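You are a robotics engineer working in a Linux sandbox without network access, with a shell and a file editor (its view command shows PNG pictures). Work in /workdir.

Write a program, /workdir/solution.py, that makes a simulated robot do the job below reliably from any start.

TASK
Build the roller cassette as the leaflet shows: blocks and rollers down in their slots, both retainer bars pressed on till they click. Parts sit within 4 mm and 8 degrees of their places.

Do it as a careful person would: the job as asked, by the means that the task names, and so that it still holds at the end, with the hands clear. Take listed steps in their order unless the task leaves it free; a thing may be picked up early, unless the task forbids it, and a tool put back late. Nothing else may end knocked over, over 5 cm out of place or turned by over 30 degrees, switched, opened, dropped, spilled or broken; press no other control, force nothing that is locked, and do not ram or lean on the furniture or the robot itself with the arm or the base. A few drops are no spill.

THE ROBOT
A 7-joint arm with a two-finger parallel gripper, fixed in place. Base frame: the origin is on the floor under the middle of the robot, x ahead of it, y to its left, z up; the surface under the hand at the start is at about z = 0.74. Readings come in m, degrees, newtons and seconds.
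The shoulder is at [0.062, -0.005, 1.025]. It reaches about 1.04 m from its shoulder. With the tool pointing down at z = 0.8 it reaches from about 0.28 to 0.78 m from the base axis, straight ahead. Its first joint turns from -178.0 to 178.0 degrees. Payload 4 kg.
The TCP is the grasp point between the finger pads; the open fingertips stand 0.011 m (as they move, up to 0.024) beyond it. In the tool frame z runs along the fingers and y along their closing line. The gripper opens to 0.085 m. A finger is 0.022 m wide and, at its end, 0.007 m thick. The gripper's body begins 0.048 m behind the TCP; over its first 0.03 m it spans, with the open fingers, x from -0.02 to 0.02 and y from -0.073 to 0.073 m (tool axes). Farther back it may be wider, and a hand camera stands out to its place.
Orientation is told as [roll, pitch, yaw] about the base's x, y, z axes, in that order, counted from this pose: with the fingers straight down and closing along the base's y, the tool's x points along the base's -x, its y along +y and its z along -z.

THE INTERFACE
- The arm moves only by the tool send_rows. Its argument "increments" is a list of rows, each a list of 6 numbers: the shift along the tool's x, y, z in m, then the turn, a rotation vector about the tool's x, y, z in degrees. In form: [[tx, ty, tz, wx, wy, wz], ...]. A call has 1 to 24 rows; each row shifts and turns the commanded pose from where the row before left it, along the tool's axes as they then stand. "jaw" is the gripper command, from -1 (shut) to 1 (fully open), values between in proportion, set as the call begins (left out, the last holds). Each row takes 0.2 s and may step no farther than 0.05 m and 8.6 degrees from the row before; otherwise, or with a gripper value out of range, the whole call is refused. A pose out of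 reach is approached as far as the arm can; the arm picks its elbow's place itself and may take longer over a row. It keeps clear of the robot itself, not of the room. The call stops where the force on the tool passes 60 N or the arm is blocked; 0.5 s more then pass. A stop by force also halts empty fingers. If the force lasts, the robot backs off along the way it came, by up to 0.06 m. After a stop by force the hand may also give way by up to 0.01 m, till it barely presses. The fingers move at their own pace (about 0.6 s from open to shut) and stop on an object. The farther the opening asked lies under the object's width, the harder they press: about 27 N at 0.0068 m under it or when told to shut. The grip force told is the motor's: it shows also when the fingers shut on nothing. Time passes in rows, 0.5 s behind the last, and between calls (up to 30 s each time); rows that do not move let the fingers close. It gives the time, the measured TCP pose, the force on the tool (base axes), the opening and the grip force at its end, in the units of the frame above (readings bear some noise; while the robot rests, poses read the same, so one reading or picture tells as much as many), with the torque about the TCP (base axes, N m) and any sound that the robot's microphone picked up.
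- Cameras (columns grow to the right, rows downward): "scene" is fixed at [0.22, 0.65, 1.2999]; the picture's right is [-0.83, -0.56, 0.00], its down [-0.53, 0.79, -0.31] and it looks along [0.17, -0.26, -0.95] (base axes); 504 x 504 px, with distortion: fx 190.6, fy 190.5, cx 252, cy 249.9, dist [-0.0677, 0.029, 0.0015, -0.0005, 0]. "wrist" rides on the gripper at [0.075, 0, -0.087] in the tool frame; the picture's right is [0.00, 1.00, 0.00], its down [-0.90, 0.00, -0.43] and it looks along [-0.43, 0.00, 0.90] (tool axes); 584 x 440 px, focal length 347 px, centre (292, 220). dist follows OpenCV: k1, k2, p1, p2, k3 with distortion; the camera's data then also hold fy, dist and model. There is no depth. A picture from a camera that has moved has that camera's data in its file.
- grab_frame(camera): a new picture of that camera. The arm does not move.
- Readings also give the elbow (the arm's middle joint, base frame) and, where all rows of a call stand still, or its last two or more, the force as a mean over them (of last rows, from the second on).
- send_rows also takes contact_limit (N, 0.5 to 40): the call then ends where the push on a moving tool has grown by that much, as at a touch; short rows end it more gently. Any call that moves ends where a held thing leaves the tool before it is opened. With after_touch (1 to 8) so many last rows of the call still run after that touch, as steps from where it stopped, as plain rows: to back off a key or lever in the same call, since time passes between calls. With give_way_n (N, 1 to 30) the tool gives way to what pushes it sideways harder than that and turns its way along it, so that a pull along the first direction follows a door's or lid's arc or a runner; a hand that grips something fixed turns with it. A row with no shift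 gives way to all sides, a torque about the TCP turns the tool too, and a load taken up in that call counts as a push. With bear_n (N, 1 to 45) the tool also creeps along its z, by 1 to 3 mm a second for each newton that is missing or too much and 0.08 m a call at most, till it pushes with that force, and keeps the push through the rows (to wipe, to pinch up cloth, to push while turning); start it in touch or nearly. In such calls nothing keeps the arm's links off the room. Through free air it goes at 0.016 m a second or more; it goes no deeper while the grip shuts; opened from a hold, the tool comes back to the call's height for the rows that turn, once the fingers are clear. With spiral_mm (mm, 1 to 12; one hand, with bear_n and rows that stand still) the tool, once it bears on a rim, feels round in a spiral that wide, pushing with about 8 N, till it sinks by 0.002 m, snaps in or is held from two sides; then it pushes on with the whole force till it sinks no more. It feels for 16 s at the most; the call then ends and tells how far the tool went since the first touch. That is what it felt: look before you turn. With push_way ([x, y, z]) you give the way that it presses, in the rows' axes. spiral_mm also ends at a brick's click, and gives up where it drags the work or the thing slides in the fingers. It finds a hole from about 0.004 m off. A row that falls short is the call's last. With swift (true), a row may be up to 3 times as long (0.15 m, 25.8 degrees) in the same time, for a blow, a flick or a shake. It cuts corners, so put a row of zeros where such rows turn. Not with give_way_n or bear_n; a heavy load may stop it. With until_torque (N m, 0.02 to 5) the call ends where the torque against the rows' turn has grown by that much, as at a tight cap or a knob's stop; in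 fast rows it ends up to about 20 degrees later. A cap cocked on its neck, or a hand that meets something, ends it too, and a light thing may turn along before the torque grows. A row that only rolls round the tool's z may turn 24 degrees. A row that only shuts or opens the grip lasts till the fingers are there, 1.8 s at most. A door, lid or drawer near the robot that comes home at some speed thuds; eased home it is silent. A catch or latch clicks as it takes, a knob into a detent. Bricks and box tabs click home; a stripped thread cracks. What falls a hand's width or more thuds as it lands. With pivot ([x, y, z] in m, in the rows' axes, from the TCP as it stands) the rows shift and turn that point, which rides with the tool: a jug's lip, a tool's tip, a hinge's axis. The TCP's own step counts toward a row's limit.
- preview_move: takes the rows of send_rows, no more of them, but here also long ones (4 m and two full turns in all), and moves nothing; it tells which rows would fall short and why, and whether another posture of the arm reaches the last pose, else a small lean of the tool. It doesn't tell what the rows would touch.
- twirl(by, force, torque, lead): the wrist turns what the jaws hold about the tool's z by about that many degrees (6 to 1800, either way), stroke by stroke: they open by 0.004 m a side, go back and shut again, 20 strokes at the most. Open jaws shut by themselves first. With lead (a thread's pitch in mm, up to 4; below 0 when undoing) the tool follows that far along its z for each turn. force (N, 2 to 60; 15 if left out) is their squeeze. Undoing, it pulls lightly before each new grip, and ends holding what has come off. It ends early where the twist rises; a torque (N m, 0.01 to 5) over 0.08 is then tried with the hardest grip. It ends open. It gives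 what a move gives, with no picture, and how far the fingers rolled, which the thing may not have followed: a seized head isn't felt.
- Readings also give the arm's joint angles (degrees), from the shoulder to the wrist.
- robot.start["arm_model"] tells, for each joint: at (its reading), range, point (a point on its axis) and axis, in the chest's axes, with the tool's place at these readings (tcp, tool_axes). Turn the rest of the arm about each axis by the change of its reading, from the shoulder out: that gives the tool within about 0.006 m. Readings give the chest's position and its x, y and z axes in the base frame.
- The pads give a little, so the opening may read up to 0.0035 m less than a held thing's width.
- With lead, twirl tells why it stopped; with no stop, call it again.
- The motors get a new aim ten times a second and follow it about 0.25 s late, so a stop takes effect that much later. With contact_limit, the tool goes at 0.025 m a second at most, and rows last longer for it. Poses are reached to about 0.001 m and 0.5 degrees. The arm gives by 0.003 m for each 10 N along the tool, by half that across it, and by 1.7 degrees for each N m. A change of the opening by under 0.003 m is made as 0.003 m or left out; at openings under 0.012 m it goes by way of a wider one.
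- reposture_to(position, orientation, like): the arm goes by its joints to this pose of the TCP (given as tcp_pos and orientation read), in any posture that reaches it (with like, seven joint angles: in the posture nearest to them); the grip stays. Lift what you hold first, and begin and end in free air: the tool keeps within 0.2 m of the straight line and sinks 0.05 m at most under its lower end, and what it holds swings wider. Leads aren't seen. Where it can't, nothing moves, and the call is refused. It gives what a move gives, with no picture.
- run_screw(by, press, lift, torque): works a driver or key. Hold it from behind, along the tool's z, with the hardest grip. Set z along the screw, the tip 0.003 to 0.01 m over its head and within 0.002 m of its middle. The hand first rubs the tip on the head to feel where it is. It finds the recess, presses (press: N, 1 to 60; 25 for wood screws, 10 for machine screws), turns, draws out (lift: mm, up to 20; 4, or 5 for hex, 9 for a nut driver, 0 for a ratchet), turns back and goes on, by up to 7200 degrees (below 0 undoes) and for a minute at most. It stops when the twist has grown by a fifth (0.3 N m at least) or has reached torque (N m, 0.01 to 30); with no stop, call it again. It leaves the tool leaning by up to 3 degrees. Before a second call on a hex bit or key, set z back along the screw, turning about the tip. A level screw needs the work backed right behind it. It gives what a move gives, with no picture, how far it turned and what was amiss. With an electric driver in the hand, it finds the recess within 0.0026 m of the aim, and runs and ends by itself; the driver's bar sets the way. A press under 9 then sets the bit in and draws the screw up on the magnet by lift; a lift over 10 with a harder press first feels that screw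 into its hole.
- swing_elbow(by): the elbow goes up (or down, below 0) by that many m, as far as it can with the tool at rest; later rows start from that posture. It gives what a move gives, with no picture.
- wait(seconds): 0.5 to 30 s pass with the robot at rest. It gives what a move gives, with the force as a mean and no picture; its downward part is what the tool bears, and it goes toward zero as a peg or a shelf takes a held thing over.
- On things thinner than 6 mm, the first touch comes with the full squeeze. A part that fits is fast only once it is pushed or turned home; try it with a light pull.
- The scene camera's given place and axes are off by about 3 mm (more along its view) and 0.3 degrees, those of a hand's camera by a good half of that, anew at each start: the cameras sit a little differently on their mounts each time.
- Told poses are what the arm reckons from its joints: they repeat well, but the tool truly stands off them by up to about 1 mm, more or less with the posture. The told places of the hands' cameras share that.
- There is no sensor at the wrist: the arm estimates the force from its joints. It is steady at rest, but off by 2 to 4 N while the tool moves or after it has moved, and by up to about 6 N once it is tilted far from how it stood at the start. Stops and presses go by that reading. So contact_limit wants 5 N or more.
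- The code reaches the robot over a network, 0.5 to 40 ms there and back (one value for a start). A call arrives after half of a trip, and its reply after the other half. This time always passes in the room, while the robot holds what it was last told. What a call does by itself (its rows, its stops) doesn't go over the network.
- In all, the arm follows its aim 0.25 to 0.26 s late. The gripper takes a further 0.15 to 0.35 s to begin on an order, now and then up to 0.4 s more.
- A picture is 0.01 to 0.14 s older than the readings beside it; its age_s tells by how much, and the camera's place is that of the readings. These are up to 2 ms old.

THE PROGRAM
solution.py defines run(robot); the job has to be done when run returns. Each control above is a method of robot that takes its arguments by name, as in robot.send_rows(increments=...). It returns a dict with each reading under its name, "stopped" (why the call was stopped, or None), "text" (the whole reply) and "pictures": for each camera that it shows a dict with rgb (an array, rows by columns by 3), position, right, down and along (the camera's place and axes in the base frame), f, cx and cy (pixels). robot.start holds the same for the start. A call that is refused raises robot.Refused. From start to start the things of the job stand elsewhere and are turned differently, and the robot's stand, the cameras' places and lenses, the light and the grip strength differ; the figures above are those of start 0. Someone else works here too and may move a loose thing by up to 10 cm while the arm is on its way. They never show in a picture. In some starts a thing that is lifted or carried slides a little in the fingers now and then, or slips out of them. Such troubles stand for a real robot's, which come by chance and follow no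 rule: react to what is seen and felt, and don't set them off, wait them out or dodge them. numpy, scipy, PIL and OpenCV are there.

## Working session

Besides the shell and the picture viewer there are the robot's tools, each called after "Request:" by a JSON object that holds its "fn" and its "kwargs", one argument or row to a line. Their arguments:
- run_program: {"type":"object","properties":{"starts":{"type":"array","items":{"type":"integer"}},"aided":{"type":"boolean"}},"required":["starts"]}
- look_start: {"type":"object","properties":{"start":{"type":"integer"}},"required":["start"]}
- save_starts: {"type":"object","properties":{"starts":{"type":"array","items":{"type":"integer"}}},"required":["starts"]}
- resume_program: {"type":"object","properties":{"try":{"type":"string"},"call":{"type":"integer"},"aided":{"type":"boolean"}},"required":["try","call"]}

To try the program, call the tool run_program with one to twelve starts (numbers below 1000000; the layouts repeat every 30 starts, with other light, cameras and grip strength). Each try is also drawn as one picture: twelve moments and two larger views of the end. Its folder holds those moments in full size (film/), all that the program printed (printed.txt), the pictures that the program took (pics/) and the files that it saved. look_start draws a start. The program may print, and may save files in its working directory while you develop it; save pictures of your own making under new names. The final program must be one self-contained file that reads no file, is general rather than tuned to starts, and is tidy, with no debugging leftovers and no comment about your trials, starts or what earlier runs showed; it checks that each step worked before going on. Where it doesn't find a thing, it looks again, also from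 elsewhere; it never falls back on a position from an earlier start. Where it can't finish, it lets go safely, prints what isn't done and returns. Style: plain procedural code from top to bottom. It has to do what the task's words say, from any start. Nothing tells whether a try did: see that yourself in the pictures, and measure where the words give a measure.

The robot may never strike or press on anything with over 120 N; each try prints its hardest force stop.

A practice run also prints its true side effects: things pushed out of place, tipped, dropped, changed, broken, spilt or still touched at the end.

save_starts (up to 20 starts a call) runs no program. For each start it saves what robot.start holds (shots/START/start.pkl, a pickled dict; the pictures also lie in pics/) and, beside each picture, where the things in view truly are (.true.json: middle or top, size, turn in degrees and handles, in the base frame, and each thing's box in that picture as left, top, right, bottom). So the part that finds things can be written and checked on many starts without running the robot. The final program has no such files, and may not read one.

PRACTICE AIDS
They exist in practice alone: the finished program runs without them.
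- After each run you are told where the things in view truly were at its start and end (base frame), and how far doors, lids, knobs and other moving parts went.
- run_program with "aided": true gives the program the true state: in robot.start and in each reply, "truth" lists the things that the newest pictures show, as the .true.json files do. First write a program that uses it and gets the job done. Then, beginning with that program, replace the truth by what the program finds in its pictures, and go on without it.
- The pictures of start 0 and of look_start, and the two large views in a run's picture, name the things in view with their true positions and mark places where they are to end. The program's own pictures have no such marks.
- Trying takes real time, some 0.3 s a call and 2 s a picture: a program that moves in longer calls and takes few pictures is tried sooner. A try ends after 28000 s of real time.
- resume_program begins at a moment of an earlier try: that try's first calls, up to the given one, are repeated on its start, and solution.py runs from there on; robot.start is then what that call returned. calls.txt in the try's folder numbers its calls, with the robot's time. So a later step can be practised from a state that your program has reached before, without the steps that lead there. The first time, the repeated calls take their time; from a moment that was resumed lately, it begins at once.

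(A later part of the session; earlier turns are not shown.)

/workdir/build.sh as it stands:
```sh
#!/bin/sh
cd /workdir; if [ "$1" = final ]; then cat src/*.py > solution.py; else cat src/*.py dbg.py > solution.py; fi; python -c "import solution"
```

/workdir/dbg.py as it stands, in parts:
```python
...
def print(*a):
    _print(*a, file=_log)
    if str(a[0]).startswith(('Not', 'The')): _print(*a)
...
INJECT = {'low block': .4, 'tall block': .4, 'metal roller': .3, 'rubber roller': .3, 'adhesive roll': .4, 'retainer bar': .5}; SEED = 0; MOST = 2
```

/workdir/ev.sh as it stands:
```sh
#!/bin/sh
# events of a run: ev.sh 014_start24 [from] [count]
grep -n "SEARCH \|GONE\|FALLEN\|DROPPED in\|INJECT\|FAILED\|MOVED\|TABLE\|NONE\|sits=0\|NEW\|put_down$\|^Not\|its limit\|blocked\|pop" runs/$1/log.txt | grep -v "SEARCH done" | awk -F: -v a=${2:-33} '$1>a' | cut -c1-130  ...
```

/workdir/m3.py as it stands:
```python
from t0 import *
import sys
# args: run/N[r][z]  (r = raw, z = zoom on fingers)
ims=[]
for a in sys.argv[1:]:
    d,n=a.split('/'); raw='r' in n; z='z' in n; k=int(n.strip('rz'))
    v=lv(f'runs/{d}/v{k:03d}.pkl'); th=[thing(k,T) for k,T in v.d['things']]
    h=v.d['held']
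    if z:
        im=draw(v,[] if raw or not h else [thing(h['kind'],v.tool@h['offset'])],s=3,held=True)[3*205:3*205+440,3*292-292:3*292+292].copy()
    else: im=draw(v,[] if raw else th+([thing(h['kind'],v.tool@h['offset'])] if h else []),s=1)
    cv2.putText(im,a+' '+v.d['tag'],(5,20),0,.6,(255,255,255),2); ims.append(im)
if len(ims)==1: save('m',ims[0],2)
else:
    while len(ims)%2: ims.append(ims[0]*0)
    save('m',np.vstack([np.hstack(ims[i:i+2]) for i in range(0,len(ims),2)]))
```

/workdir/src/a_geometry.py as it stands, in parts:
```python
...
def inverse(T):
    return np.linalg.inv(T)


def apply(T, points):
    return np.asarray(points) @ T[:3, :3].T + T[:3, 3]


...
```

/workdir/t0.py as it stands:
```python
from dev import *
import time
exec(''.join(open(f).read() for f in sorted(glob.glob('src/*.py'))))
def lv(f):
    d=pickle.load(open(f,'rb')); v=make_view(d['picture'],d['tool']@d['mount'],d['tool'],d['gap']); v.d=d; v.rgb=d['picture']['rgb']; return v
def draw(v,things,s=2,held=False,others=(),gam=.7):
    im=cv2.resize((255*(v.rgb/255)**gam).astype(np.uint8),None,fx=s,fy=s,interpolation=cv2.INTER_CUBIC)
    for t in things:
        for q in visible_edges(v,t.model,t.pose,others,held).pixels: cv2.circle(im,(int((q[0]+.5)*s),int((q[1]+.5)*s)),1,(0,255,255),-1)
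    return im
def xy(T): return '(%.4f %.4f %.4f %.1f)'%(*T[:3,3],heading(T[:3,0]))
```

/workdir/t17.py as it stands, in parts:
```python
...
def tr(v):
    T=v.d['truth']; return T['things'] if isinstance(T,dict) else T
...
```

Request:
{"fn": "run_program", "kwargs": {
  "starts": [24,25,26,28,5,6],
  "aided": true
}}

```text
start 24: the program ran to its end; ended at 1695 s after 815 calls; force stops 0; side effects: none; picture: runs/016_start24/film.png
truly, at the start (base frame, m): cassette frame middle [0.443, 0.349, 0.787], turned -39.0 degrees; low bearing block middle [0.602, 0.081, 0.747], turned 104.0 degrees; low bearing block middle [0.57, 0.382, 0.747], turned -39.0 degrees; low bearing block middle [0.323, 0.243, 0.747], turned -80.0 degrees; low bearing block middle [0.788, 0.036, 0.747], turned -7.0 degrees; tall bearing block middle [0.397, 0.252, 0.753], turned 84.0 degrees; tall bearing block middle [0.559, 0.431, 0.753], turned -45.0 degrees; tall bearing block middle [0.402, 0.151, 0.753], turned -95.0 degrees; tall bearing block middle [0.709, 0.039, 0.753], turned 88.0 degrees; metal roller middle [0.167, 0.512, 0.77], turned -59.0 degrees; rubber roller middle [0.21, 0.537, 0.77], turned -59.0 degrees; metal roller middle [0.253, 0.562, 0.77], turned -59.0 degrees; rubber roller middle [0.296, 0.588, 0.77], turned -59.0 degrees; adhesive roll middle [0.348, 0.618, 0.77], turned -59.0 degrees; retainer bar middle [0.703, 0.245, 0.749], turned 149.0 degrees; retainer bar middle [0.557, 0.164, 0.749], turned 31.0 degrees
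truly, at the end (base frame, m): cassette frame middle [0.443, 0.349, 0.787], turned -39.0 degrees; low bearing block middle [0.496, 0.28, 0.761], turned 141.0 degrees; low bearing block middle [0.523, 0.312, 0.761], turned -39.0 degrees; tall bearing block middle [0.496, 0.279, 0.782], turned 141.0 degrees; tall bearing block middle [0.523, 0.313, 0.782], turned -39.0 degrees; tall bearing block middle [0.391, 0.42, 0.782], turned -39.0 degrees; tall bearing block middle [0.364, 0.386, 0.782], turned 141.0 degrees; metal roller middle [0.43, 0.334, 0.764], turned 141.0 degrees; rubber roller middle [0.431, 0.332, 0.789], turned -39.0 degrees; metal roller middle [0.458, 0.366, 0.764], turned -39.0 degrees; rubber roller middle [0.457, 0.367, 0.789], turned -39.0 degrees; adhesive roll middle [0.445, 0.349, 0.815], turned -39.0 degrees; retainer bar middle [0.414, 0.42, 0.796], turned 161.0 degrees; retainer bar middle [0.51, 0.296, 0.835], turned 141.0 degrees
Not finished: a retainer bar was not found. Still to be fitted: retainer bar.

start 25: the program ran to its end; ended at 1700 s after 722 calls; force stops 0; side effects: none; picture: runs/016_start25/film.png
truly, at the start (base frame, m): cassette frame middle [0.45, 0.448, 0.787], turned 138.0 degrees; low bearing block middle [0.615, 0.224, 0.747], turned 178.0 degrees; low bearing block middle [0.697, 0.209, 0.747], turned -170.0 degrees; low bearing block middle [0.56, 0.287, 0.747], turned -144.0 degrees; low bearing block middle [0.481, 0.202, 0.747], turned -31.0 degrees; tall bearing block middle [0.256, 0.461, 0.753], turned -161.0 degrees; tall bearing block middle [0.432, 0.259, 0.753], turned 180.0 degrees; tall bearing block middle [0.357, 0.345, 0.753], turned -155.0 degrees; tall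 bearing block middle [0.61, 0.142, 0.753], turned 170.0 degrees; metal roller middle [0.139, 0.547, 0.77], turned -34.0 degrees; rubber roller middle [0.167, 0.589, 0.77], turned -34.0 degrees; metal roller middle [0.195, 0.63, 0.77], turned -34.0 degrees; rubber roller middle [0.223, 0.671, 0.77], turned -34.0 degrees; adhesive roll middle [0.256, 0.721, 0.77], turned -34.0 degrees; retainer bar middle [0.777, 0.327, 0.749], turned 41.0 degrees; retainer bar middle [0.421, 0.175, 0.749], turned -125.0 degrees
truly, at the end (base frame, m): cassette frame middle [0.45, 0.448, 0.787], turned 138.0 degrees; low bearing block middle [0.527, 0.407, 0.761], turned -42.0 degrees; low bearing block middle [0.499, 0.376, 0.761], turned -42.0 degrees; tall bearing block middle [0.499, 0.376, 0.782], turned 138.0 degrees; tall bearing block middle [0.527, 0.407, 0.782], turned 138.0 degrees; tall bearing block middle [0.401, 0.521, 0.782], turned 137.0 degrees; metal roller middle [0.436, 0.433, 0.764], turned -42.0 degrees; rubber roller middle [0.465, 0.464, 0.789], turned -42.0 degrees; metal roller middle [0.465, 0.464, 0.764], turned -42.0 degrees; rubber roller middle [0.359, 0.504, 0.818], turned -46.0 degrees; adhesive roll middle [0.256, 0.721, 0.77], turned -34.0 degrees; retainer bar middle [0.777, 0.327, 0.749], turned 41.0 degrees; retainer bar middle [0.421, 0.175, 0.749], turned -125.0 degrees; leaflet middle [0.583, 0.686, 0.873], turned -48.0 degrees
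Not finished: a rubber roller was not found. Still to be fitted: rubber roller, adhesive roll, retainer bar, retainer bar.

start 26: the program ran to its end; ended at 1383 s after 752 calls; force stops 0; side effects: none; picture: runs/016_start26/film.png
truly, at the start (base frame, m): cassette frame middle [0.252, 0.423, 0.787], turned -15.0 degrees; low bearing block middle [0.39, 0.2, 0.747], turned 56.0 degrees; low bearing block middle [0.483, 0.277, 0.747], turned -160.0 degrees; low bearing block middle [0.479, 0.121, 0.747], turned 49.0 degrees; low bearing block middle [0.706, 0.335, 0.747], turned -39.0 degrees; tall bearing block middle [0.61, 0.131, 0.753], turned -169.0 degrees; tall bearing block middle [0.325, 0.186, 0.753], turned 79.0 degrees; tall bearing block middle [0.338, 0.273, 0.753], turned -94.0 degrees; tall bearing block middle [0.546, 0.375, 0.753], turned 139.0 degrees; metal roller middle [0.032, 0.551, 0.77], turned -32.0 degrees; rubber roller middle [0.059, 0.593, 0.77], turned -32.0 degrees; metal roller middle [0.086, 0.635, 0.77], turned -32.0 degrees; rubber roller middle [0.112, 0.677, 0.77], turned -32.0 degrees; adhesive roll middle [0.144, 0.728, 0.77], turned -32.0 degrees; retainer bar middle [0.52, 0.205, 0.749], turned 150.0 degrees; retainer bar middle [0.386, 0.517, 0.749], turned -170.0 degrees
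truly, at the end (base frame, m): cassette frame middle [0.252, 0.423, 0.787], turned -15.0 degrees; low bearing block middle [0.165, 0.424, 0.761], turned -15.0 degrees; low bearing block middle [0.175, 0.465, 0.761], turned -15.0 degrees; tall bearing block middle [0.165, 0.424, 0.782], turned 165.0 degrees; tall bearing block middle [0.175, 0.465, 0.782], turned 165.0 degrees; metal roller middle [0.258, 0.443, 0.764], turned -14.0 degrees; rubber roller middle [0.259, 0.444, 0.789], turned -15.0 degrees; metal roller middle [0.247, 0.402, 0.764], turned -15.0 degrees; rubber roller middle [0.248, 0.401, 0.789], turned -15.0 degrees; adhesive roll middle [0.252, 0.423, 0.815], turned 165.0 degrees; retainer bar middle [0.17, 0.444, 0.835], turned 165.0 degrees; retainer bar middle [0.334, 0.401, 0.835], turned 165.0 degrees; roller cradle middle [0.091, 0.643, 0.756], turned -32.0 degrees
The cassette is built.

start 28: the program ran to its end; ended at 1161 s after 676 calls; force stops 0; side effects: none; picture: runs/016_start28/film.png
truly, at the start (base frame, m): cassette frame middle [0.401, 0.474, 0.787], turned -51.0 degrees; low bearing block middle [0.471, 0.565, 0.747], turned 104.0 degrees; low bearing block middle [0.236, 0.401, 0.747], turned -89.0 degrees; low bearing block middle [0.751, 0.237, 0.747], turned -173.0 degrees; low bearing block middle [0.485, 0.075, 0.747], turned -56.0 degrees; tall bearing block middle [0.342, 0.269, 0.753], turned -131.0 degrees; tall bearing block middle [0.572, 0.317, 0.753], turned -8.0 degrees; tall bearing block middle [0.6, 0.256, 0.753], turned -87.0 degrees; tall bearing block middle [0.591, 0.123, 0.753], turned 37.0 degrees; metal roller middle [0.117, 0.554, 0.77], turned -48.0 degrees;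 rubber roller middle [0.154, 0.588, 0.77], turned -48.0 degrees; metal roller middle [0.191, 0.622, 0.77], turned -48.0 degrees; rubber roller middle [0.228, 0.655, 0.77], turned -48.0 degrees; adhesive roll middle [0.272, 0.696, 0.77], turned -48.0 degrees; retainer bar middle [0.58, 0.383, 0.749], turned -144.0 degrees; retainer bar middle [0.423, 0.191, 0.749], turned -52.0 degrees
truly, at the end (base frame, m): cassette frame middle [0.401, 0.474, 0.787], turned -51.0 degrees; low bearing block middle [0.331, 0.527, 0.761], turned -51.0 degrees; low bearing block middle [0.365, 0.553, 0.761], turned -51.0 degrees; tall bearing block middle [0.472, 0.421, 0.782], turned -51.0 degrees; tall bearing block middle [0.438, 0.394, 0.782], turned 129.0 degrees; tall bearing block middle [0.365, 0.554, 0.782], turned -51.0 degrees; tall bearing block middle [0.331, 0.527, 0.782], turned -51.0 degrees; metal roller middle [0.386, 0.46, 0.764], turned -51.0 degrees; rubber roller middle [0.384, 0.461, 0.789], turned -51.0 degrees; metal roller middle [0.418, 0.487, 0.764], turned -51.0 degrees; rubber roller middle [0.419, 0.487, 0.789], turned -51.0 degrees; adhesive roll middle [0.402, 0.474, 0.815], turned -51.0 degrees; retainer bar middle [0.455, 0.408, 0.835], turned -51.0 degrees; retainer bar middle [0.348, 0.54, 0.835], turned -51.0 degrees; roller cradle middle [0.198, 0.628, 0.756], turned -48.0 degrees; leaflet middle [0.642, 0.617, 0.873], turned -51.0 degrees
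The cassette is built.

start 5: the program ran to its end; ended at 1830 s after 802 calls; force stops 0; side effects: none; picture: runs/016_start5/film.png
truly, at the start (base frame, m): cassette frame middle [0.376, 0.543, 0.787], turned 44.0 degrees; low bearing block middle [0.619, 0.322, 0.747], turned 146.0 degrees; low bearing block middle [0.528, 0.621, 0.747], turned -136.0 degrees; low bearing block middle [0.688, 0.209, 0.747], turned 52.0 degrees; low bearing block middle [0.385, 0.37, 0.747], turned -39.0 degrees; tall bearing block middle [0.421, 0.447, 0.753], turned -174.0 degrees; tall bearing block middle [0.26, 0.445, 0.753], turned -78.0 degrees; tall bearing block middle [0.538, 0.392, 0.753], turned -55.0 degrees; tall bearing block middle [0.484, 0.343, 0.753], turned 100.0 degrees; metal roller middle [0.066, 0.682, 0.77], turned -66.0 degrees; rubber roller middle [0.112, 0.702, 0.77], turned -66.0 degrees; metal roller middle [0.157, 0.723, 0.77], turned -66.0 degrees; rubber roller middle [0.203, 0.743, 0.77], turned -66.0 degrees; adhesive roll middle [0.258, 0.767, 0.77], turned -66.0 degrees; retainer bar middle [0.678, 0.369, 0.749], turned -146.0 degrees; retainer bar middle [0.561, 0.25, 0.749], turned 22.0 degrees
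truly, at the end (base frame, m): cassette frame middle [0.376, 0.543, 0.787], turned 44.0 degrees; tall bearing block middle [0.33, 0.469, 0.782], turned -136.0 degrees; tall bearing block middle [0.3, 0.5, 0.782], turned 44.0 degrees; tall bearing block middle [0.453, 0.587, 0.782], turned 44.0 degrees; tall bearing block middle [0.423, 0.617, 0.782], turned -136.0 degrees; rubber roller middle [0.361, 0.559, 0.789], turned -136.0 degrees; rubber roller middle [0.392, 0.528, 0.789], turned -136.0 degrees; adhesive roll middle [0.376, 0.543, 0.815], turned -136.0 degrees; retainer bar middle [0.678, 0.369, 0.749], turned -146.0 degrees; retainer bar middle [0.355, 0.472, 0.796], turned 75.0 degrees; roller cradle middle [0.166, 0.727, 0.756], turned -66.0 degrees
Not finished: a retainer bar was not found. Still to be fitted: retainer bar, retainer bar.

start 6: the program ran to its end; ended at 1372 s after 787 calls; force stops 0; side effects: none; picture: runs/016_start6/film.png
truly, at the start (base frame, m): cassette frame middle [0.357, 0.561, 0.787], turned -134.0 degrees; low bearing block middle [0.18, 0.463, 0.747], turned -59.0 degrees; low bearing block middle [0.25, 0.408, 0.747], turned -142.0 degrees; low bearing block middle [0.466, 0.129, 0.747], turned -92.0 degrees; low bearing block middle [0.491, 0.22, 0.747], turned -110.0 degrees; tall bearing block middle [0.398, 0.277, 0.753], turned -124.0 degrees; tall bearing block middle [0.35, 0.304, 0.753], turned 35.0 degrees; tall bearing block middle [0.535, 0.195, 0.753], turned 72.0 degrees; tall bearing block middle [0.527, 0.317, 0.753], turned 153.0 degrees; metal roller middle [0.042, 0.689, 0.77], turned -76.0 degrees; rubber roller middle [0.091, 0.702, 0.77], turned -76.0 degrees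; metal roller middle [0.139, 0.714, 0.77], turned -76.0 degrees; rubber roller middle [0.188, 0.727, 0.77], turned -76.0 degrees; adhesive roll middle [0.246, 0.742, 0.77], turned -76.0 degrees; retainer bar middle [0.439, 0.399, 0.749], turned 10.0 degrees; retainer bar middle [0.618, 0.346, 0.749], turned -50.0 degrees
truly, at the end (base frame, m): cassette frame middle [0.357, 0.561, 0.787], turned -134.0 degrees; low bearing block middle [0.432, 0.607, 0.761], turned 46.0 degrees; low bearing block middle [0.401, 0.637, 0.761], turned 46.0 degrees; tall bearing block middle [0.283, 0.515, 0.782], turned -134.0 degrees; tall bearing block middle [0.313, 0.485, 0.782], turned 46.0 degrees; tall bearing block middle [0.401, 0.637, 0.782], turned 46.0 degrees; tall bearing block middle [0.432, 0.607, 0.782], turned -134.0 degrees; metal roller middle [0.342, 0.576, 0.764], turned -134.0 degrees; rubber roller middle [0.341, 0.576, 0.789], turned -134.0 degrees; metal roller middle [0.372, 0.546, 0.764], turned -134.0 degrees; rubber roller middle [0.373, 0.546, 0.789], turned -134.0 degrees; adhesive roll middle [0.358, 0.561, 0.815], turned -134.0 degrees; retainer bar middle [0.298, 0.5, 0.835], turned 46.0 degrees; retainer bar middle [0.416, 0.622, 0.835], turned 46.0 degrees; leaflet middle [0.595, 0.723, 0.873], turned -52.0 degrees; roller cradle middle [0.148, 0.716, 0.756], turned -76.0 degrees
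The cassette is built.
```

```bash
cd /workdir; for s in 24 25 5; do echo == $s; ./ev.sh 016_start$s 33 200 | grep -v "NEW\|GONE" | tail -4; n=$(grep -n "SEARCH " runs/016_start$s/log.txt | grep -v done | tail -1 | cut -d: -f1); sed -n "$((n+1)),$((n+6))p" runs/016_start$s/log.txt; done; grep -c "INJECT\|DROPPED in" runs/016*/log.txt; grep -H "FAILED\|sits=0\|blocked\|its limit" runs/016*/log.txt | cut -c1-140
```

```text
== 24
376:    INJECT drop adhesive roll in move travel (0.4431 0.3486 0.8863 y-39.3)
414:    INJECT drop retainer bar in travel line_up (0.3983 0.3933 0.9012 y51.5)
417: SEARCH retainer bar 1 0
475:Not finished: a retainer bar was not found. Still to be fitted: retainer bar.
  look v083 look_round t=1051
  look v084 look_round t=1059
    note_fallen 19.4s
  look v085 look_round t=1082
  look v086 look_round t=1090
    note_fallen 23.0s [0.647 0.471]
== 25
313: put_down
364:    INJECT drop rubber roller in travel line_up (0.3374 0.5050 0.8935 y-38.8)
367: SEARCH rubber roller 1 0
425:Not finished: a rubber roller was not found. Still to be fitted: rubber roller, adhesive roll, retainer bar, retainer bar.
  look v072 look_round t=968
  look v073 look_round t=976
    note_fallen 27.5s
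  look v074 look_round t=1007
  look v075 look_round t=1015
    note_fallen 25.8s
== 5
382:    FALLEN retainer bar (0.3964 0.4462 0.7424 y54.1) [0.3973 0.4455 0.7513] up1.0 q0.59 ev80
390:    INJECT drop retainer bar in travel line_up (0.3506 0.4688 0.8969 y138.0)
393: SEARCH retainer bar 2 1
454:Not finished: a retainer bar was not found. Still to be fitted: retainer bar, retainer bar.
  look v080 look_round t=1110
  look v081 look_round t=1118
    note_fallen 25.1s
  look v082 look_round t=1146
  look v083 look_round t=1155
    note_fallen 19.3s
runs/016_start24/log.txt:10
runs/016_start25/log.txt:7
runs/016_start26/log.txt:9
runs/016_start28/log.txt:9
runs/016_start5/log.txt:8
runs/016_start6/log.txt:9
runs/016_start24/log.txt:    sits=0 low block q0.02 d[-1.5 0.0 -0.1 -0.0 -0.0 0.0]
runs/016_start24/log.txt: TAKE FAILED
runs/016_start24/log.txt:    sits=0 tall block q0.08 d[0.6 -0.3 -0.7 -0.0 0.1 -0.2]
runs/016_start26/log.txt:    sits=0 low block q-0.05 d[1.4 -0.1 -0.3 0.0 0.0 -0.0]
runs/016_start26/log.txt: TAKE FAILED
runs/016_start28/log.txt:    sits=0 tall block q0.08 d[0.2 0.2 -0.2 0.0 0.0 -0.2]
runs/016_start5/log.txt: TAKE FAILED
runs/016_start5/log.txt:    sits=0 tall block q0.02 d[-0.2 0.3 -1.3 0.0 0.0 0.1]
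runs/016_start6/log.txt:    sits=0 tall block q0.01 d[0.2 0.7 -1.6 -0.1 0.0 -0.1]
```

```bash
cd /workdir; python m3.py 016_start24/83r 016_start24/84r 016_start25/72r 016_start25/73r 016_start5/80r 016_start5/81r; grep -B8 -A8 "TAKE FAILED" runs/016_start24/log.txt runs/016_start26/log.txt | cut -c15-150 | head -40; python - <<'EOF'
from t17 import *
for f,k in (('runs/016_start24/v083.pkl','ret'),('runs/016_start25/v072.pkl','rub'),('runs/016_start5/v080.pkl','ret')):
    v=lv(f)
    for t in tr(v):
        if k in t['name'] and t['centre'][2]>.79: print(t, apply(inverse(v.d['frame']),t['centre']).round(3))
EOF
```

```text
24/log.txt-  look v041 sits t=498
24/log.txt-    frame ok=1 q0.75 d[-0.0 -0.1 0.0 0.0 0.0 0.0]
24/log.txt-    sits=1 metal roller q0.59 d[0.5 -0.5 0.3 0.0 0.1 -0.0]
24/log.txt- plan 0.1s seat
24/log.txt- take tall block (0.3971 0.2522 0.7394 y84.1) up1.0 r0.421 ax0 p0 r0 tw-43
24/log.txt-  look v042 take t=504
24/log.txt-    GONE tall block (0.3971 0.2522 0.7394 y84.1)
24/log.txt-    NEW tall block (0.4439 0.1678 0.7391 y86.3) up1.0 q0.77
24/log.txt: TAKE FAILED
24/log.txt- SEARCH tall block 4 3
24/log.txt-  look v043 look_round t=509
24/log.txt-  look v044 look_round t=518
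24/log.txt- SEARCH done
24/log.txt- plan 0.1s seat
24/log.txt- take tall block (0.5592 0.4311 0.7389 y135.4) up1.0 r0.660 ax0 p0 r0 tw5
24/log.txt-  look v045 take t=527
24/log.txt-    lower ok=1 t=533.5 miss[0.7 -0.4 -0.6 -0.1 -0.2 -0.2] F[0.2 0.2 0.8] gap30.4  

26/log.txt-    FALLEN low block (0.3540 0.3255 0.7524 y148.4) [0.3538 0.3253 0.7453] up-1.0 q0.61 ev78
26/log.txt- SEARCH done
26/log.txt- plan 0.5s seat
26/log.txt- take low block (0.4787 0.1208 0.7386 y48.7) up1.0 r0.436 ax0 p-3 r0 tw116
26/log.txt-  look v020 take t=287
26/log.txt-    lower ok=1 t=290.6 miss[0.2 -0.1 0.1 0.1 0.0 -0.1] F[-0.1 1.5 0.3] gap30.4  
26/log.txt-    set_jaw ok=1 t=291.9 miss[-0.1 0.1 0.1 0.1 -0.1 -0.1] F[-0.1 1.5 0.2] gap0.0  
26/log.txt-    set_jaw ok=1 t=293.1 miss[0.0 -0.0 -0.0 0.0 -0.1 -0.0] F[-0.1 1.5 0.2] gap30.8  
26/log.txt: TAKE FAILED
26/log.txt- SEARCH low block 3 2
26/log.txt-  look v021 look_round t=300
26/log.txt-  look v022 look_round t=308
26/log.txt-    note_fallen 16.2s
26/log.txt-    FALLEN low block (0.4931 0.0383 0.7385 y72.1) [0.4932 0.0383 0.7456] up1.0 q0.35 ev105
26/log.txt- SEARCH done
26/log.txt- plan 0.3s seat
26/log.txt- take low block (0.4932 0.0381 0.7385 y71.9) up1.0 r0.435 ax0 p-3 r0 tw-22
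{'name': 'retainer bar', 'centre': [0.414, 0.42, 0.796], 'size': [0.016, 0.1, 0.018], 'yaw': 161.0, 'tilt': 58, 'foot_top_z': [0.75, 0.842]} [ 0.067 -0.036  0.057]
{'name': 'retainer bar', 'centre': [0.51, 0.296, 0.835], 'size': [0.016, 0.1, 0.018], 'yaw': 141.0, 'tilt': 0, 'foot_top_z': [0.826, 0.844]} [-0.085 -0.     0.096]
{'name': 'rubber roller', 'centre': [0.359, 0.504, 0.818], 'size': [0.194, 0.024, 0.024], 'yaw': -46.0, 'tilt': 95, 'foot_top_z': [0.734, 0.902]} [0.105 0.021 0.08 ]
{'name': 'retainer bar', 'centre': [0.355, 0.472, 0.796], 'size': [0.016, 0.1, 0.018], 'yaw': 75.0, 'tilt': 65, 'foot_top_z': [0.75, 0.843]} [-0.065 -0.036  0.057]
```

View /workdir/tmp/m.png

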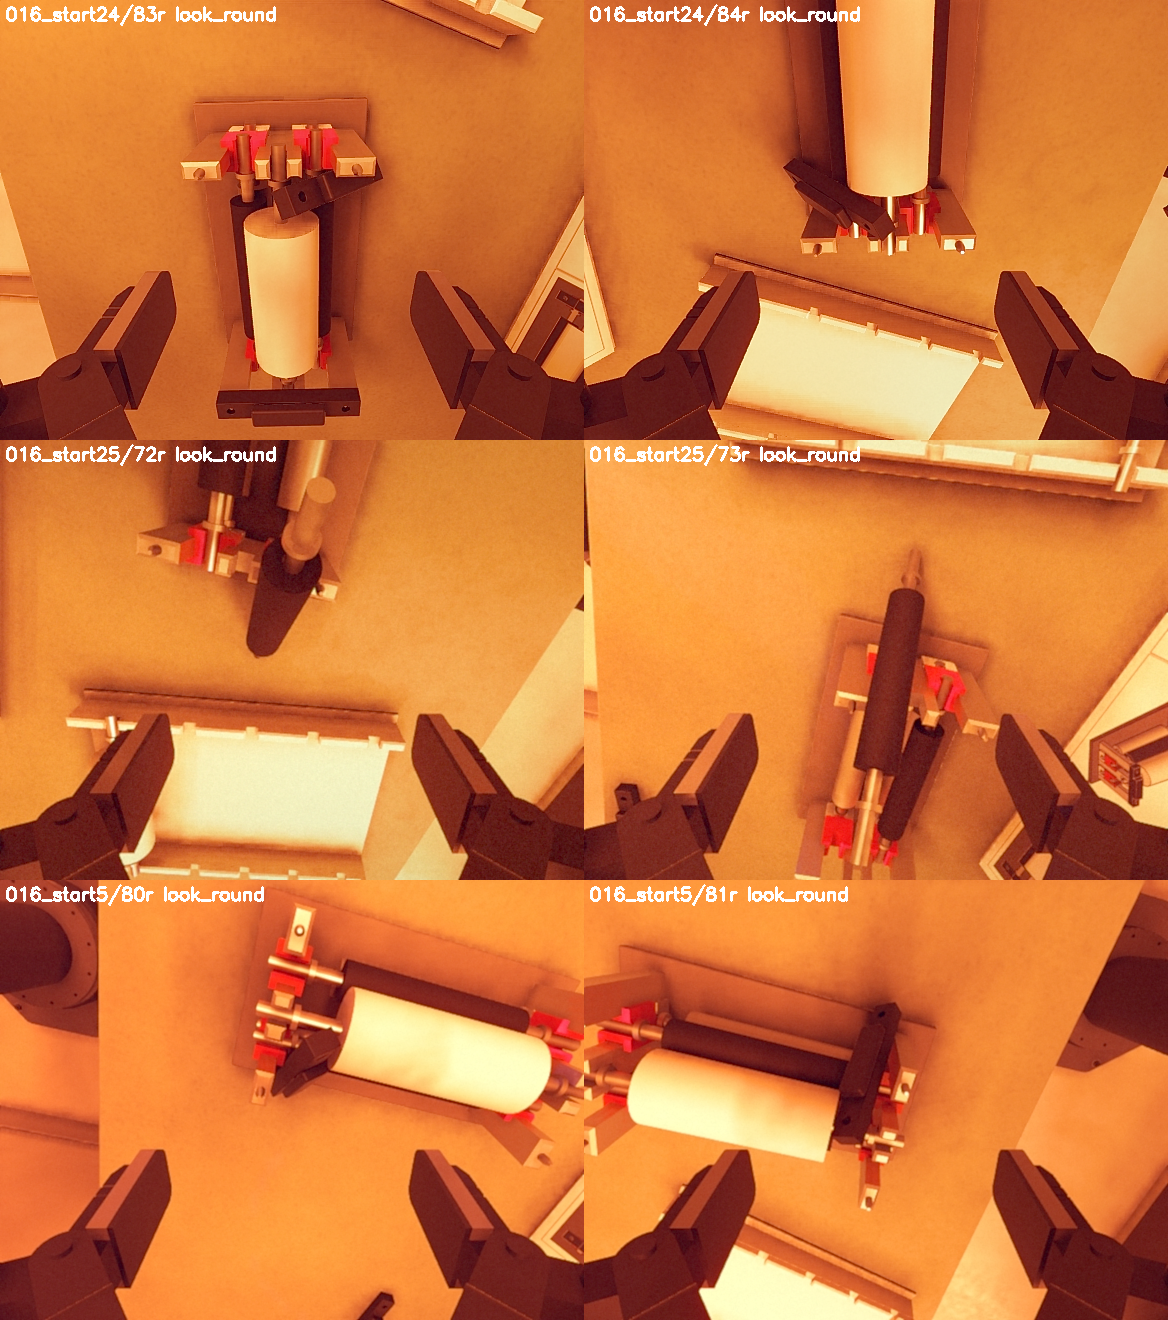

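```bash
cd /workdir; sed -i "s/^INJECT = {.*}; SEED/INJECT = {}; SEED/" dbg.py; tail -1 dbg.py; ./build.sh; rm -f log.txt
```

```text
INJECT = {}; SEED = 0; MOST = 2
```

Request:
{"fn": "run_program", "kwargs": {
  "starts": [30,31,32,33,34,35,36,37,38,39]
}}

```text
start 30: the program ran to its end; ended at 796 s after 550 calls; force stops 0; side effects: none; picture: runs/017_start30/film.png
truly, at the start (base frame, m): cassette frame middle [0.376, 0.475, 0.787], turned -176.0 degrees; low bearing block middle [0.767, 0.356, 0.747], turned -160.0 degrees; low bearing block middle [0.751, 0.25, 0.747], turned -79.0 degrees; low bearing block middle [0.634, 0.378, 0.747], turned -48.0 degrees; low bearing block middle [0.508, 0.234, 0.747], turned 93.0 degrees; tall bearing block middle [0.508, 0.167, 0.753], turned 82.0 degrees; tall bearing block middle [0.373, 0.249, 0.753], turned 139.0 degrees; tall bearing block middle [0.672, 0.188, 0.753], turned -101.0 degrees; tall bearing block middle [0.542, 0.402, 0.753], turned 107.0 degrees; metal roller middle [0.091, 0.557, 0.77], turned -45.0 degrees; rubber roller middle [0.126, 0.593, 0.77], turned -45.0 degrees; metal roller middle [0.161, 0.629, 0.77], turned -45.0 degrees; rubber roller middle [0.196, 0.664, 0.77], turned -45.0 degrees; adhesive roll middle [0.239, 0.707, 0.77], turned -45.0 degrees; retainer bar middle [0.645, 0.452, 0.749], turned 23.0 degrees; retainer bar middle [0.419, 0.168, 0.749], turned 40.0 degrees
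truly, at the end (base frame, m): cassette frame middle [0.376, 0.475, 0.787], turned -176.0 degrees; low bearing block middle [0.459, 0.503, 0.761], turned -176.0 degrees; low bearing block middle [0.463, 0.46, 0.761], turned -176.0 degrees; tall bearing block middle [0.463, 0.46, 0.782], turned -176.0 degrees; tall bearing block middle [0.459, 0.503, 0.782], turned 4.0 degrees; metal roller middle [0.374, 0.496, 0.764], turned -176.0 degrees; rubber roller middle [0.374, 0.497, 0.789], turned -176.0 degrees; metal roller middle [0.377, 0.454, 0.764], turned -176.0 degrees; rubber roller middle [0.379, 0.453, 0.789], turned -176.0 degrees; adhesive roll middle [0.376, 0.475, 0.815], turned -176.0 degrees; retainer bar middle [0.461, 0.482, 0.835], turned -176.0 degrees; retainer bar middle [0.291, 0.469, 0.835], turned 4.0 degrees; leaflet middle [0.557, 0.76, 0.873], turned -46.0 degrees; roller cradle middle [0.168, 0.635, 0.756], turned -45.0 degrees
The cassette is built.

start 31: the program ran to its end; ended at 2464 s after 732 calls; force stops 0; side effects: none; picture: runs/017_start31/film.png
truly, at the start (base frame, m): cassette frame middle [0.559, 0.057, 0.787], turned -168.0 degrees; low bearing block middle [0.396, 0.098, 0.747], turned -36.0 degrees; low bearing block middle [0.435, -0.263, 0.747], turned 156.0 degrees; low bearing block middle [0.619, -0.138, 0.747], turned 115.0 degrees; tall bearing block middle [0.74, -0.192, 0.753], turned 135.0 degrees; tall bearing block middle [0.532, -0.353, 0.753], turned 80.0 degrees; tall bearing block middle [0.549, -0.057, 0.753], turned 2.0 degrees; tall bearing block middle [0.624, -0.231, 0.753], turned 121.0 degrees; metal roller middle [0.463, 0.337, 0.77], turned -75.0 degrees; rubber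 roller middle [0.511, 0.35, 0.77], turned -75.0 degrees; metal roller middle [0.559, 0.364, 0.77], turned -75.0 degrees; rubber roller middle [0.607, 0.377, 0.77], turned -75.0 degrees; adhesive roll middle [0.665, 0.393, 0.77], turned -75.0 degrees; retainer bar middle [0.514, -0.266, 0.749], turned 112.0 degrees; retainer bar middle [0.58, -0.37, 0.749], turned -1.0 degrees
truly, at the end (base frame, m): cassette frame middle [0.559, 0.057, 0.787], turned -168.0 degrees; low bearing block middle [0.639, 0.094, 0.761], turned -168.0 degrees; metal roller middle [0.563, 0.036, 0.764], turned -168.0 degrees; rubber roller middle [0.511, 0.351, 0.77], turned -75.0 degrees; metal roller middle [0.554, 0.076, 0.764], turned 12.0 degrees; rubber roller middle [0.608, 0.377, 0.77], turned -75.0 degrees; adhesive roll middle [0.665, 0.393, 0.77], turned -75.0 degrees; retainer bar middle [0.514, -0.266, 0.749], turned 112.0 degrees; retainer bar middle [0.58, -0.37, 0.749], turned -1.0 degrees; roller cradle middle [0.568, 0.366, 0.756], turned -75.0 degrees; leaflet middle [0.866, 0.188, 0.873], turned -96.0 degrees
solution.py:59: RuntimeWarning: invalid value encountered in divide
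  return np.asarray(v) / norm(v)
Not finished: a rubber roller could not be brought into its seat. Still to be fitted: rubber roller, rubber roller, adhesive roll, retainer bar, retainer bar.

start 32: the program ran to its end; ended at 1064 s after 633 calls; force stops 0; side effects: none; picture: runs/017_start32/film.png
truly, at the start (base frame, m): cassette frame middle [0.333, 0.388, 0.787], turned 44.0 degrees; low bearing block middle [0.74, 0.125, 0.747], turned 49.0 degrees; low bearing block middle [0.429, 0.156, 0.747], turned 135.0 degrees; low bearing block middle [0.551, 0.396, 0.747], turned -152.0 degrees; low bearing block middle [0.402, 0.106, 0.747], turned 72.0 degrees; tall bearing block middle [0.33, 0.539, 0.753], turned -62.0 degrees; tall bearing block middle [0.33, 0.135, 0.753], turned 144.0 degrees; tall bearing block middle [0.562, 0.178, 0.753], turned -56.0 degrees; tall bearing block middle [0.654, 0.127, 0.753], turned 107.0 degrees; metal roller middle [0.076, 0.52, 0.77], turned -51.0 degrees; rubber roller middle [0.115, 0.551, 0.77], turned -51.0 degrees; metal roller middle [0.154, 0.582, 0.77], turned -51.0 degrees; rubber roller middle [0.193, 0.613, 0.77], turned -51.0 degrees; adhesive roll middle [0.24, 0.651, 0.77], turned -51.0 degrees; retainer bar middle [0.527, 0.263, 0.749], turned -74.0 degrees; retainer bar middle [0.479, 0.019, 0.749], turned 160.0 degrees
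truly, at the end (base frame, m): cassette frame middle [0.333, 0.388, 0.787], turned 44.0 degrees; low bearing block middle [0.408, 0.432, 0.761], turned 44.0 degrees; low bearing block middle [0.379, 0.462, 0.761], turned 44.0 degrees; tall bearing block middle [0.409, 0.432, 0.782], turned 44.0 degrees; tall bearing block middle [0.379, 0.463, 0.782], turned -136.0 degrees; metal roller middle [0.318, 0.403, 0.764], turned -136.0 degrees; rubber roller middle [0.317, 0.403, 0.789], turned -136.0 degrees; metal roller middle [0.347, 0.373, 0.764], turned -136.0 degrees; rubber roller middle [0.348, 0.372, 0.789], turned -136.0 degrees; adhesive roll middle [0.333, 0.389, 0.815], turned -136.0 degrees; retainer bar middle [0.272, 0.329, 0.835], turned 44.0 degrees; retainer bar middle [0.394, 0.447, 0.835], turned -136.0 degrees; leaflet middle [0.48, 0.671, 0.873], turned -49.0 degrees; roller cradle middle [0.162, 0.588, 0.756], turned -51.0 degrees
solution.py:818: RuntimeWarning: invalid value encountered in arccos
  droop = np.arccos(min(1, (FOREARM ** 2 + length ** 2 - UPPER_ARM ** 2) / (2 * FOREARM * length)))
The cassette is built.

start 33: the program ran to its end; ended at 37 s after 28 calls; force stops 0; side effects: none; picture: runs/017_start33/film.png
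truly, at the start (base frame, m): cassette frame middle [0.456, 0.406, 0.787], turned -86.0 degrees; low bearing block middle [0.541, 0.226, 0.747], turned 133.0 degrees; low bearing block middle [0.596, 0.103, 0.747], turned 123.0 degrees; low bearing block middle [0.472, 0.106, 0.747], turned -118.0 degrees; low bearing block middle [0.495, 0.148, 0.747], turned 143.0 degrees; tall bearing block middle [0.322, 0.514, 0.753], turned 64.0 degrees; tall bearing block middle [0.398, 0.141, 0.753], turned -95.0 degrees; tall bearing block middle [0.305, 0.322, 0.753], turned 52.0 degrees; tall bearing block middle [0.493, 0.23, 0.753], turned -56.0 degrees; metal roller middle [0.034, 0.523, 0.77], turned -49.0 degrees; rubber roller middle [0.072, 0.555, 0.77], turned -49.0 degrees; metal roller middle [0.11, 0.588, 0.77], turned -49.0 degrees; rubber roller middle [0.148, 0.62, 0.77], turned -49.0 degrees; adhesive roll middle [0.194, 0.659, 0.77], turned -49.0 degrees; retainer bar middle [0.7, 0.346, 0.749], turned 148.0 degrees; retainer bar middle [0.341, 0.228, 0.749], turned 38.0 degrees
truly, at the end (base frame, m): cassette frame middle [0.456, 0.406, 0.787], turned -86.0 degrees; low bearing block middle [0.541, 0.226, 0.747], turned 133.0 degrees; low bearing block middle [0.596, 0.103, 0.747], turned 123.0 degrees; low bearing block middle [0.472, 0.106, 0.747], turned -118.0 degrees; low bearing block middle [0.495, 0.148, 0.747], turned 143.0 degrees; tall bearing block middle [0.322, 0.514, 0.753], turned 64.0 degrees; tall bearing block middle [0.398, 0.141, 0.753], turned -95.0 degrees; tall bearing block middle [0.305, 0.322, 0.753], turned 52.0 degrees; tall bearing block middle [0.493, 0.23, 0.753], turned -56.0 degrees; metal roller middle [0.034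, 0.523, 0.77], turned -49.0 degrees; rubber roller middle [0.072, 0.555, 0.77], turned -49.0 degrees; metal roller middle [0.11, 0.588, 0.77], turned -49.0 degrees; rubber roller middle [0.148, 0.62, 0.77], turned -49.0 degrees; adhesive roll middle [0.194, 0.659, 0.77], turned -49.0 degrees; retainer bar middle [0.7, 0.346, 0.749], turned 148.0 degrees; retainer bar middle [0.341, 0.228, 0.749], turned 38.0 degrees
Not finished: the frame or the cradle was not found. Still to be fitted: low block, low block, low block, low block, metal roller, metal roller, tall block, tall block, tall block, tall block, rubber roller, rubber roller, adhesive roll, retainer bar, retainer bar.

start 34: the program ran to its end; ended at 791 s after 548 calls; force stops 0; side effects: none; picture: runs/017_start34/film.png
truly, at the start (base frame, m): cassette frame middle [0.335, 0.455, 0.787], turned 101.0 degrees; low bearing block middle [0.532, 0.381, 0.747], turned 79.0 degrees; low bearing block middle [0.575, 0.188, 0.747], turned -77.0 degrees; low bearing block middle [0.478, 0.189, 0.747], turned -95.0 degrees; low bearing block middle [0.458, 0.132, 0.747], turned 126.0 degrees; tall bearing block middle [0.169, 0.402, 0.753], turned 77.0 degrees; tall bearing block middle [0.673, 0.432, 0.753], turned 85.0 degrees; tall bearing block middle [0.418, 0.583, 0.753], turned 167.0 degrees; tall bearing block middle [0.625, 0.374, 0.753], turned -120.0 degrees; metal roller middle [0.08, 0.601, 0.77], turned -38.0 degrees; rubber roller middle [0.111, 0.641, 0.77], turned -38.0 degrees; metal roller middle [0.142, 0.68, 0.77], turned -38.0 degrees; rubber roller middle [0.173, 0.719, 0.77], turned -38.0 degrees; adhesive roll middle [0.21, 0.766, 0.77], turned -38.0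 degrees; retainer bar middle [0.6, 0.093, 0.749], turned 143.0 degrees; retainer bar middle [0.557, 0.272, 0.749], turned -74.0 degrees
truly, at the end (base frame, m): cassette frame middle [0.335, 0.455, 0.787], turned 101.0 degrees; low bearing block middle [0.298, 0.534, 0.761], turned -78.0 degrees; low bearing block middle [0.339, 0.543, 0.761], turned 101.0 degrees; tall bearing block middle [0.331, 0.368, 0.782], turned 101.0 degrees; tall bearing block middle [0.298, 0.534, 0.782], turned 101.0 degrees; tall bearing block middle [0.339, 0.543, 0.782], turned -79.0 degrees; rubber roller middle [0.357, 0.459, 0.789], turned -79.0 degrees; metal roller middle [0.315, 0.45, 0.764], turned -79.0 degrees; rubber roller middle [0.314, 0.451, 0.789], turned -79.0 degrees; adhesive roll middle [0.335, 0.456, 0.815], turned -79.0 degrees; retainer bar middle [0.319, 0.538, 0.835], turned 101.0 degrees; retainer bar middle [0.352, 0.372, 0.835], turned -79.0 degrees; roller cradle middle [0.148, 0.687, 0.756], turned -38.0 degrees; leaflet middle [0.575, 0.689, 0.873], turned -52.0 degrees
The cassette is built.

start 35: the program ran to its end; ended at 2609 s after 913 calls; force stops 0; side effects: none; picture: runs/017_start35/film.png
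truly, at the start (base frame, m): cassette frame middle [0.376, 0.543, 0.787], turned 44.0 degrees; low bearing block middle [0.619, 0.322, 0.747], turned 146.0 degrees; low bearing block middle [0.528, 0.621, 0.747], turned -136.0 degrees; low bearing block middle [0.688, 0.209, 0.747], turned 52.0 degrees; low bearing block middle [0.385, 0.37, 0.747], turned -39.0 degrees; tall bearing block middle [0.421, 0.447, 0.753], turned -174.0 degrees; tall bearing block middle [0.26, 0.445, 0.753], turned -78.0 degrees; tall bearing block middle [0.538, 0.392, 0.753], turned -55.0 degrees; tall bearing block middle [0.484, 0.343, 0.753], turned 100.0 degrees; metal roller middle [0.066, 0.682, 0.77], turned -66.0 degrees; rubber roller middle [0.112, 0.702, 0.77], turned -66.0 degrees; metal roller middle [0.157, 0.723, 0.77], turned -66.0 degrees; rubber roller middle [0.203, 0.743, 0.77], turned -66.0 degrees; adhesive roll middle [0.258, 0.767, 0.77], turned -66.0 degrees; retainer bar middle [0.678, 0.369, 0.749], turned -146.0 degrees; retainer bar middle [0.561, 0.25, 0.749], turned 22.0 degrees
truly, at the end (base frame, m): cassette frame middle [0.376, 0.543, 0.787], turned 44.0 degrees; low bearing block middle [0.329, 0.469, 0.761], turned -136.0 degrees; low bearing block middle [0.528, 0.621, 0.747], turned -136.0 degrees; low bearing block middle [0.688, 0.209, 0.747], turned 52.0 degrees; low bearing block middle [0.646, 0.269, 0.749], turned 69.0 degrees; tall bearing block middle [0.421, 0.447, 0.753], turned -174.0 degrees; tall bearing block middle [0.26, 0.445, 0.753], turned -78.0 degrees; tall bearing block middle [0.538, 0.392, 0.753], turned -55.0 degrees; tall bearing block middle [0.484, 0.343, 0.753], turned 100.0 degrees; metal roller middle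 [0.066, 0.682, 0.77], turned -66.0 degrees; rubber roller middle [0.112, 0.702, 0.77], turned -66.0 degrees; metal roller middle [0.157, 0.723, 0.77], turned -66.0 degrees; rubber roller middle [0.203, 0.743, 0.77], turned -66.0 degrees; adhesive roll middle [0.258, 0.767, 0.77], turned -66.0 degrees; retainer bar middle [0.678, 0.369, 0.749], turned -146.0 degrees; retainer bar middle [0.561, 0.25, 0.749], turned 22.0 degrees
Not finished: a low block was not found. Still to be fitted: low block, low block, low block, metal roller, metal roller, tall block, tall block, tall block, tall block, rubber roller, rubber roller, adhesive roll, retainer bar, retainer bar.

start 36: the program ran to its end; ended at 861 s after 518 calls; force stops 0; side effects: none; picture: runs/017_start36/film.png
truly, at the start (base frame, m): cassette frame middle [0.357, 0.561, 0.787], turned -134.0 degrees; low bearing block middle [0.18, 0.463, 0.747], turned -59.0 degrees; low bearing block middle [0.25, 0.408, 0.747], turned -142.0 degrees; low bearing block middle [0.466, 0.129, 0.747], turned -92.0 degrees; low bearing block middle [0.491, 0.22, 0.747], turned -110.0 degrees; tall bearing block middle [0.398, 0.277, 0.753], turned -124.0 degrees; tall bearing block middle [0.35, 0.304, 0.753], turned 35.0 degrees; tall bearing block middle [0.535, 0.195, 0.753], turned 72.0 degrees; tall bearing block middle [0.527, 0.317, 0.753], turned 153.0 degrees; metal roller middle [0.042, 0.689, 0.77], turned -76.0 degrees; rubber roller middle [0.091, 0.702, 0.77], turned -76.0 degrees; metal roller middle [0.139, 0.714, 0.77], turned -76.0 degrees; rubber roller middle [0.188, 0.727, 0.77], turned -76.0 degrees; adhesive roll middle [0.246, 0.742, 0.77], turned -76.0 degrees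; retainer bar middle [0.439, 0.399, 0.749], turned 10.0 degrees; retainer bar middle [0.618, 0.346, 0.749], turned -50.0 degrees
truly, at the end (base frame, m): cassette frame middle [0.357, 0.561, 0.787], turned -134.0 degrees; low bearing block middle [0.401, 0.637, 0.761], turned -134.0 degrees; low bearing block middle [0.432, 0.607, 0.761], turned -134.0 degrees; tall bearing block middle [0.401, 0.637, 0.782], turned -134.0 degrees; tall bearing block middle [0.432, 0.607, 0.782], turned -134.0 degrees; rubber roller middle [0.342, 0.576, 0.789], turned -134.0 degrees; rubber roller middle [0.372, 0.545, 0.789], turned -134.0 degrees; adhesive roll middle [0.357, 0.561, 0.815], turned -134.0 degrees; retainer bar middle [0.416, 0.622, 0.835], turned 46.0 degrees; leaflet middle [0.595, 0.723, 0.873], turned -52.0 degrees; roller cradle middle [0.149, 0.717, 0.756], turned -76.0 degrees
The cassette is built.

start 37: the program ran to its end; ended at 868 s after 530 calls; force stops 0; side effects: none; picture: runs/017_start37/film.png
truly, at the start (base frame, m): cassette frame middle [0.383, 0.399, 0.787], turned 148.0 degrees; low bearing block middle [0.616, 0.322, 0.747], turned -76.0 degrees; low bearing block middle [0.683, 0.396, 0.747], turned -97.0 degrees; low bearing block middle [0.651, -0.022, 0.747], turned -33.0 degrees; low bearing block middle [0.74, 0.221, 0.747], turned 40.0 degrees; tall bearing block middle [0.371, 0.603, 0.753], turned 149.0 degrees; tall bearing block middle [0.26, 0.305, 0.753], turned -145.0 degrees; tall bearing block middle [0.554, 0.132, 0.753], turned -20.0 degrees; tall bearing block middle [0.563, 0.341, 0.753], turned -83.0 degrees; metal roller middle [0.091, 0.531, 0.77], turned -34.0 degrees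; rubber roller middle [0.119, 0.572, 0.77], turned -34.0 degrees; metal roller middle [0.147, 0.613, 0.77], turned -34.0 degrees; rubber roller middle [0.176, 0.654, 0.77], turned -34.0 degrees; adhesive roll middle [0.209, 0.704, 0.77], turned -34.0 degrees; retainer bar middle [0.495, 0.471, 0.749], turned -120.0 degrees; retainer bar middle [0.638, 0.191, 0.749], turned -38.0 degrees
truly, at the end (base frame, m): cassette frame middle [0.383, 0.399, 0.787], turned 148.0 degrees; low bearing block middle [0.3, 0.427, 0.761], turned -32.0 degrees; low bearing block middle [0.322, 0.462, 0.761], turned 148.0 degrees; tall bearing block middle [0.323, 0.462, 0.782], turned 148.0 degrees; tall bearing block middle [0.467, 0.371, 0.782], turned 148.0 degrees; tall bearing block middle [0.3, 0.425, 0.782], turned -32.0 degrees; metal roller middle [0.373, 0.381, 0.764], turned -32.0 degrees; rubber roller middle [0.396, 0.417, 0.789], turned -32.0 degrees; metal roller middle [0.395, 0.416, 0.764], turned -32.0 degrees; rubber roller middle [0.372, 0.38, 0.789], turned -32.0 degrees; adhesive roll middle [0.383, 0.399, 0.815], turned -32.0 degrees; retainer bar middle [0.455, 0.353, 0.835], turned -32.0 degrees; retainer bar middle [0.311, 0.444, 0.835], turned -32.0 degrees; roller cradle middle [0.153, 0.621, 0.756], turned -34.0 degrees; leaflet middle [0.56, 0.668, 0.873], turned -40.0 degrees
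The cassette is built.

start 38: the program ran to its end; ended at 845 s after 509 calls; force stops 0; side effects: none; picture: runs/017_start38/film.png
truly, at the start (base frame, m): cassette frame middle [0.37, 0.422, 0.787], turned -145.0 degrees; low bearing block middle [0.57, 0.084, 0.747], turned 110.0 degrees; low bearing block middle [0.524, 0.26, 0.747], turned -164.0 degrees; low bearing block middle [0.488, 0.535, 0.747], turned -26.0 degrees; low bearing block middle [0.74, 0.194, 0.747], turned 17.0 degrees; tall bearing block middle [0.658, 0.372, 0.753], turned 147.0 degrees; tall bearing block middle [0.543, 0.497, 0.753], turned 5.0 degrees; tall bearing block middle [0.47, 0.342, 0.753], turned -128.0 degrees; tall bearing block middle [0.718, 0.028, 0.753], turned 103.0 degrees; metal roller middle [0.105, 0.602, 0.77], turned -73.0 degrees; rubber roller middle [0.153, 0.617, 0.77], turned -73.0 degrees; metal roller middle [0.201, 0.632, 0.77], turned -73.0 degrees; rubber roller middle [0.248, 0.647, 0.77], turned -73.0 degrees; adhesive roll middle [0.305, 0.664, 0.77], turned -73.0 degrees; retainer bar middle [0.798, 0.269, 0.749], turned -58.0 degrees; retainer bar middle [0.582, 0.183, 0.749], turned -101.0 degrees
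truly, at the end (base frame, m): cassette frame middle [0.37, 0.423, 0.787], turned -145.0 degrees; low bearing block middle [0.452, 0.454, 0.761], turned -145.0 degrees; low bearing block middle [0.428, 0.489, 0.761], turned 35.0 degrees; tall bearing block middle [0.452, 0.454, 0.782], turned -145.0 degrees; tall bearing block middle [0.288, 0.391, 0.782], turned 35.0 degrees; tall bearing block middle [0.313, 0.356, 0.782], turned -145.0 degrees; tall bearing block middle [0.428, 0.489, 0.782], turned -145.0 degrees; metal roller middle [0.359, 0.44, 0.764], turned -145.0 degrees; rubber roller middle [0.358, 0.44, 0.789], turned -145.0 degrees; metal roller middle [0.382, 0.405, 0.764], turned -145.0 degrees; rubber roller middle [0.383, 0.405, 0.789], turned -145.0 degrees; adhesive roll middle [0.371, 0.423, 0.815], turned -145.0 degrees; retainer bar middle [0.44, 0.471, 0.835], turned 35.0 degrees; retainer bar middle [0.301, 0.374, 0.835], turned 35.0 degrees; leaflet middle [0.635, 0.713, 0.873], turned -50.0 degrees; roller cradle middle [0.21, 0.635, 0.756], turned -73.0 degrees
The cassette is built.

start 39: the program ran to its end; ended at 842 s after 549 calls; force stops 0; side effects: none; picture: runs/017_start39/film.png
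truly, at the start (base frame, m): cassette frame middle [0.405, 0.409, 0.787], turned 164.0 degrees; low bearing block middle [0.531, 0.129, 0.747], turned -40.0 degrees; low bearing block middle [0.791, 0.142, 0.747], turned -20.0 degrees; low bearing block middle [0.583, 0.442, 0.747], turned 174.0 degrees; low bearing block middle [0.653, 0.401, 0.747], turned 54.0 degrees; tall bearing block middle [0.521, 0.548, 0.753], turned -128.0 degrees; tall bearing block middle [0.422, 0.176, 0.753], turned -112.0 degrees; tall bearing block middle [0.655, 0.166, 0.753], turned 86.0 degrees; tall bearing block middle [0.676, 0.358, 0.753], turned 4.0 degrees; metal roller middle [0.127, 0.573, 0.77], turned -48.0 degrees; rubber roller middle [0.164, 0.606, 0.77], turned -48.0 degrees; metal roller middle [0.201, 0.64, 0.77], turned -48.0 degrees; rubber roller middle [0.238, 0.674, 0.77], turned -48.0 degrees; adhesive roll middle [0.282, 0.714, 0.77], turned -48.0 degrees; retainer bar middle [0.578, 0.266, 0.749], turned -45.0 degrees; retainer bar middle [0.595, 0.125, 0.749], turned 44.0 degrees
truly, at the end (base frame, m): cassette frame middle [0.405, 0.409, 0.787], turned 164.0 degrees; low bearing block middle [0.33, 0.453, 0.761], turned -16.0 degrees; low bearing block middle [0.318, 0.413, 0.761], turned -16.0 degrees; tall bearing block middle [0.493, 0.406, 0.782], turned 164.0 degrees; tall bearing block middle [0.318, 0.412, 0.782], turned 164.0 degrees; tall bearing block middle [0.33, 0.453, 0.782], turned -16.0 degrees; metal roller middle [0.4, 0.39, 0.764], turned 164.0 degrees; rubber roller middle [0.411, 0.43, 0.789], turned 164.0 degrees; metal roller middle [0.412, 0.43, 0.764], turned 164.0 degrees; rubber roller middle [0.399, 0.388, 0.789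], turned 164.0 degrees; adhesive roll middle [0.406, 0.409, 0.815], turned 164.0 degrees; retainer bar middle [0.487, 0.385, 0.835], turned -16.0 degrees; retainer bar middle [0.324, 0.433, 0.835], turned 164.0 degrees; roller cradle middle [0.208, 0.647, 0.756], turned -48.0 degrees; leaflet middle [0.647, 0.647, 0.873], turned -39.0 degrees
The cassette is built.
```

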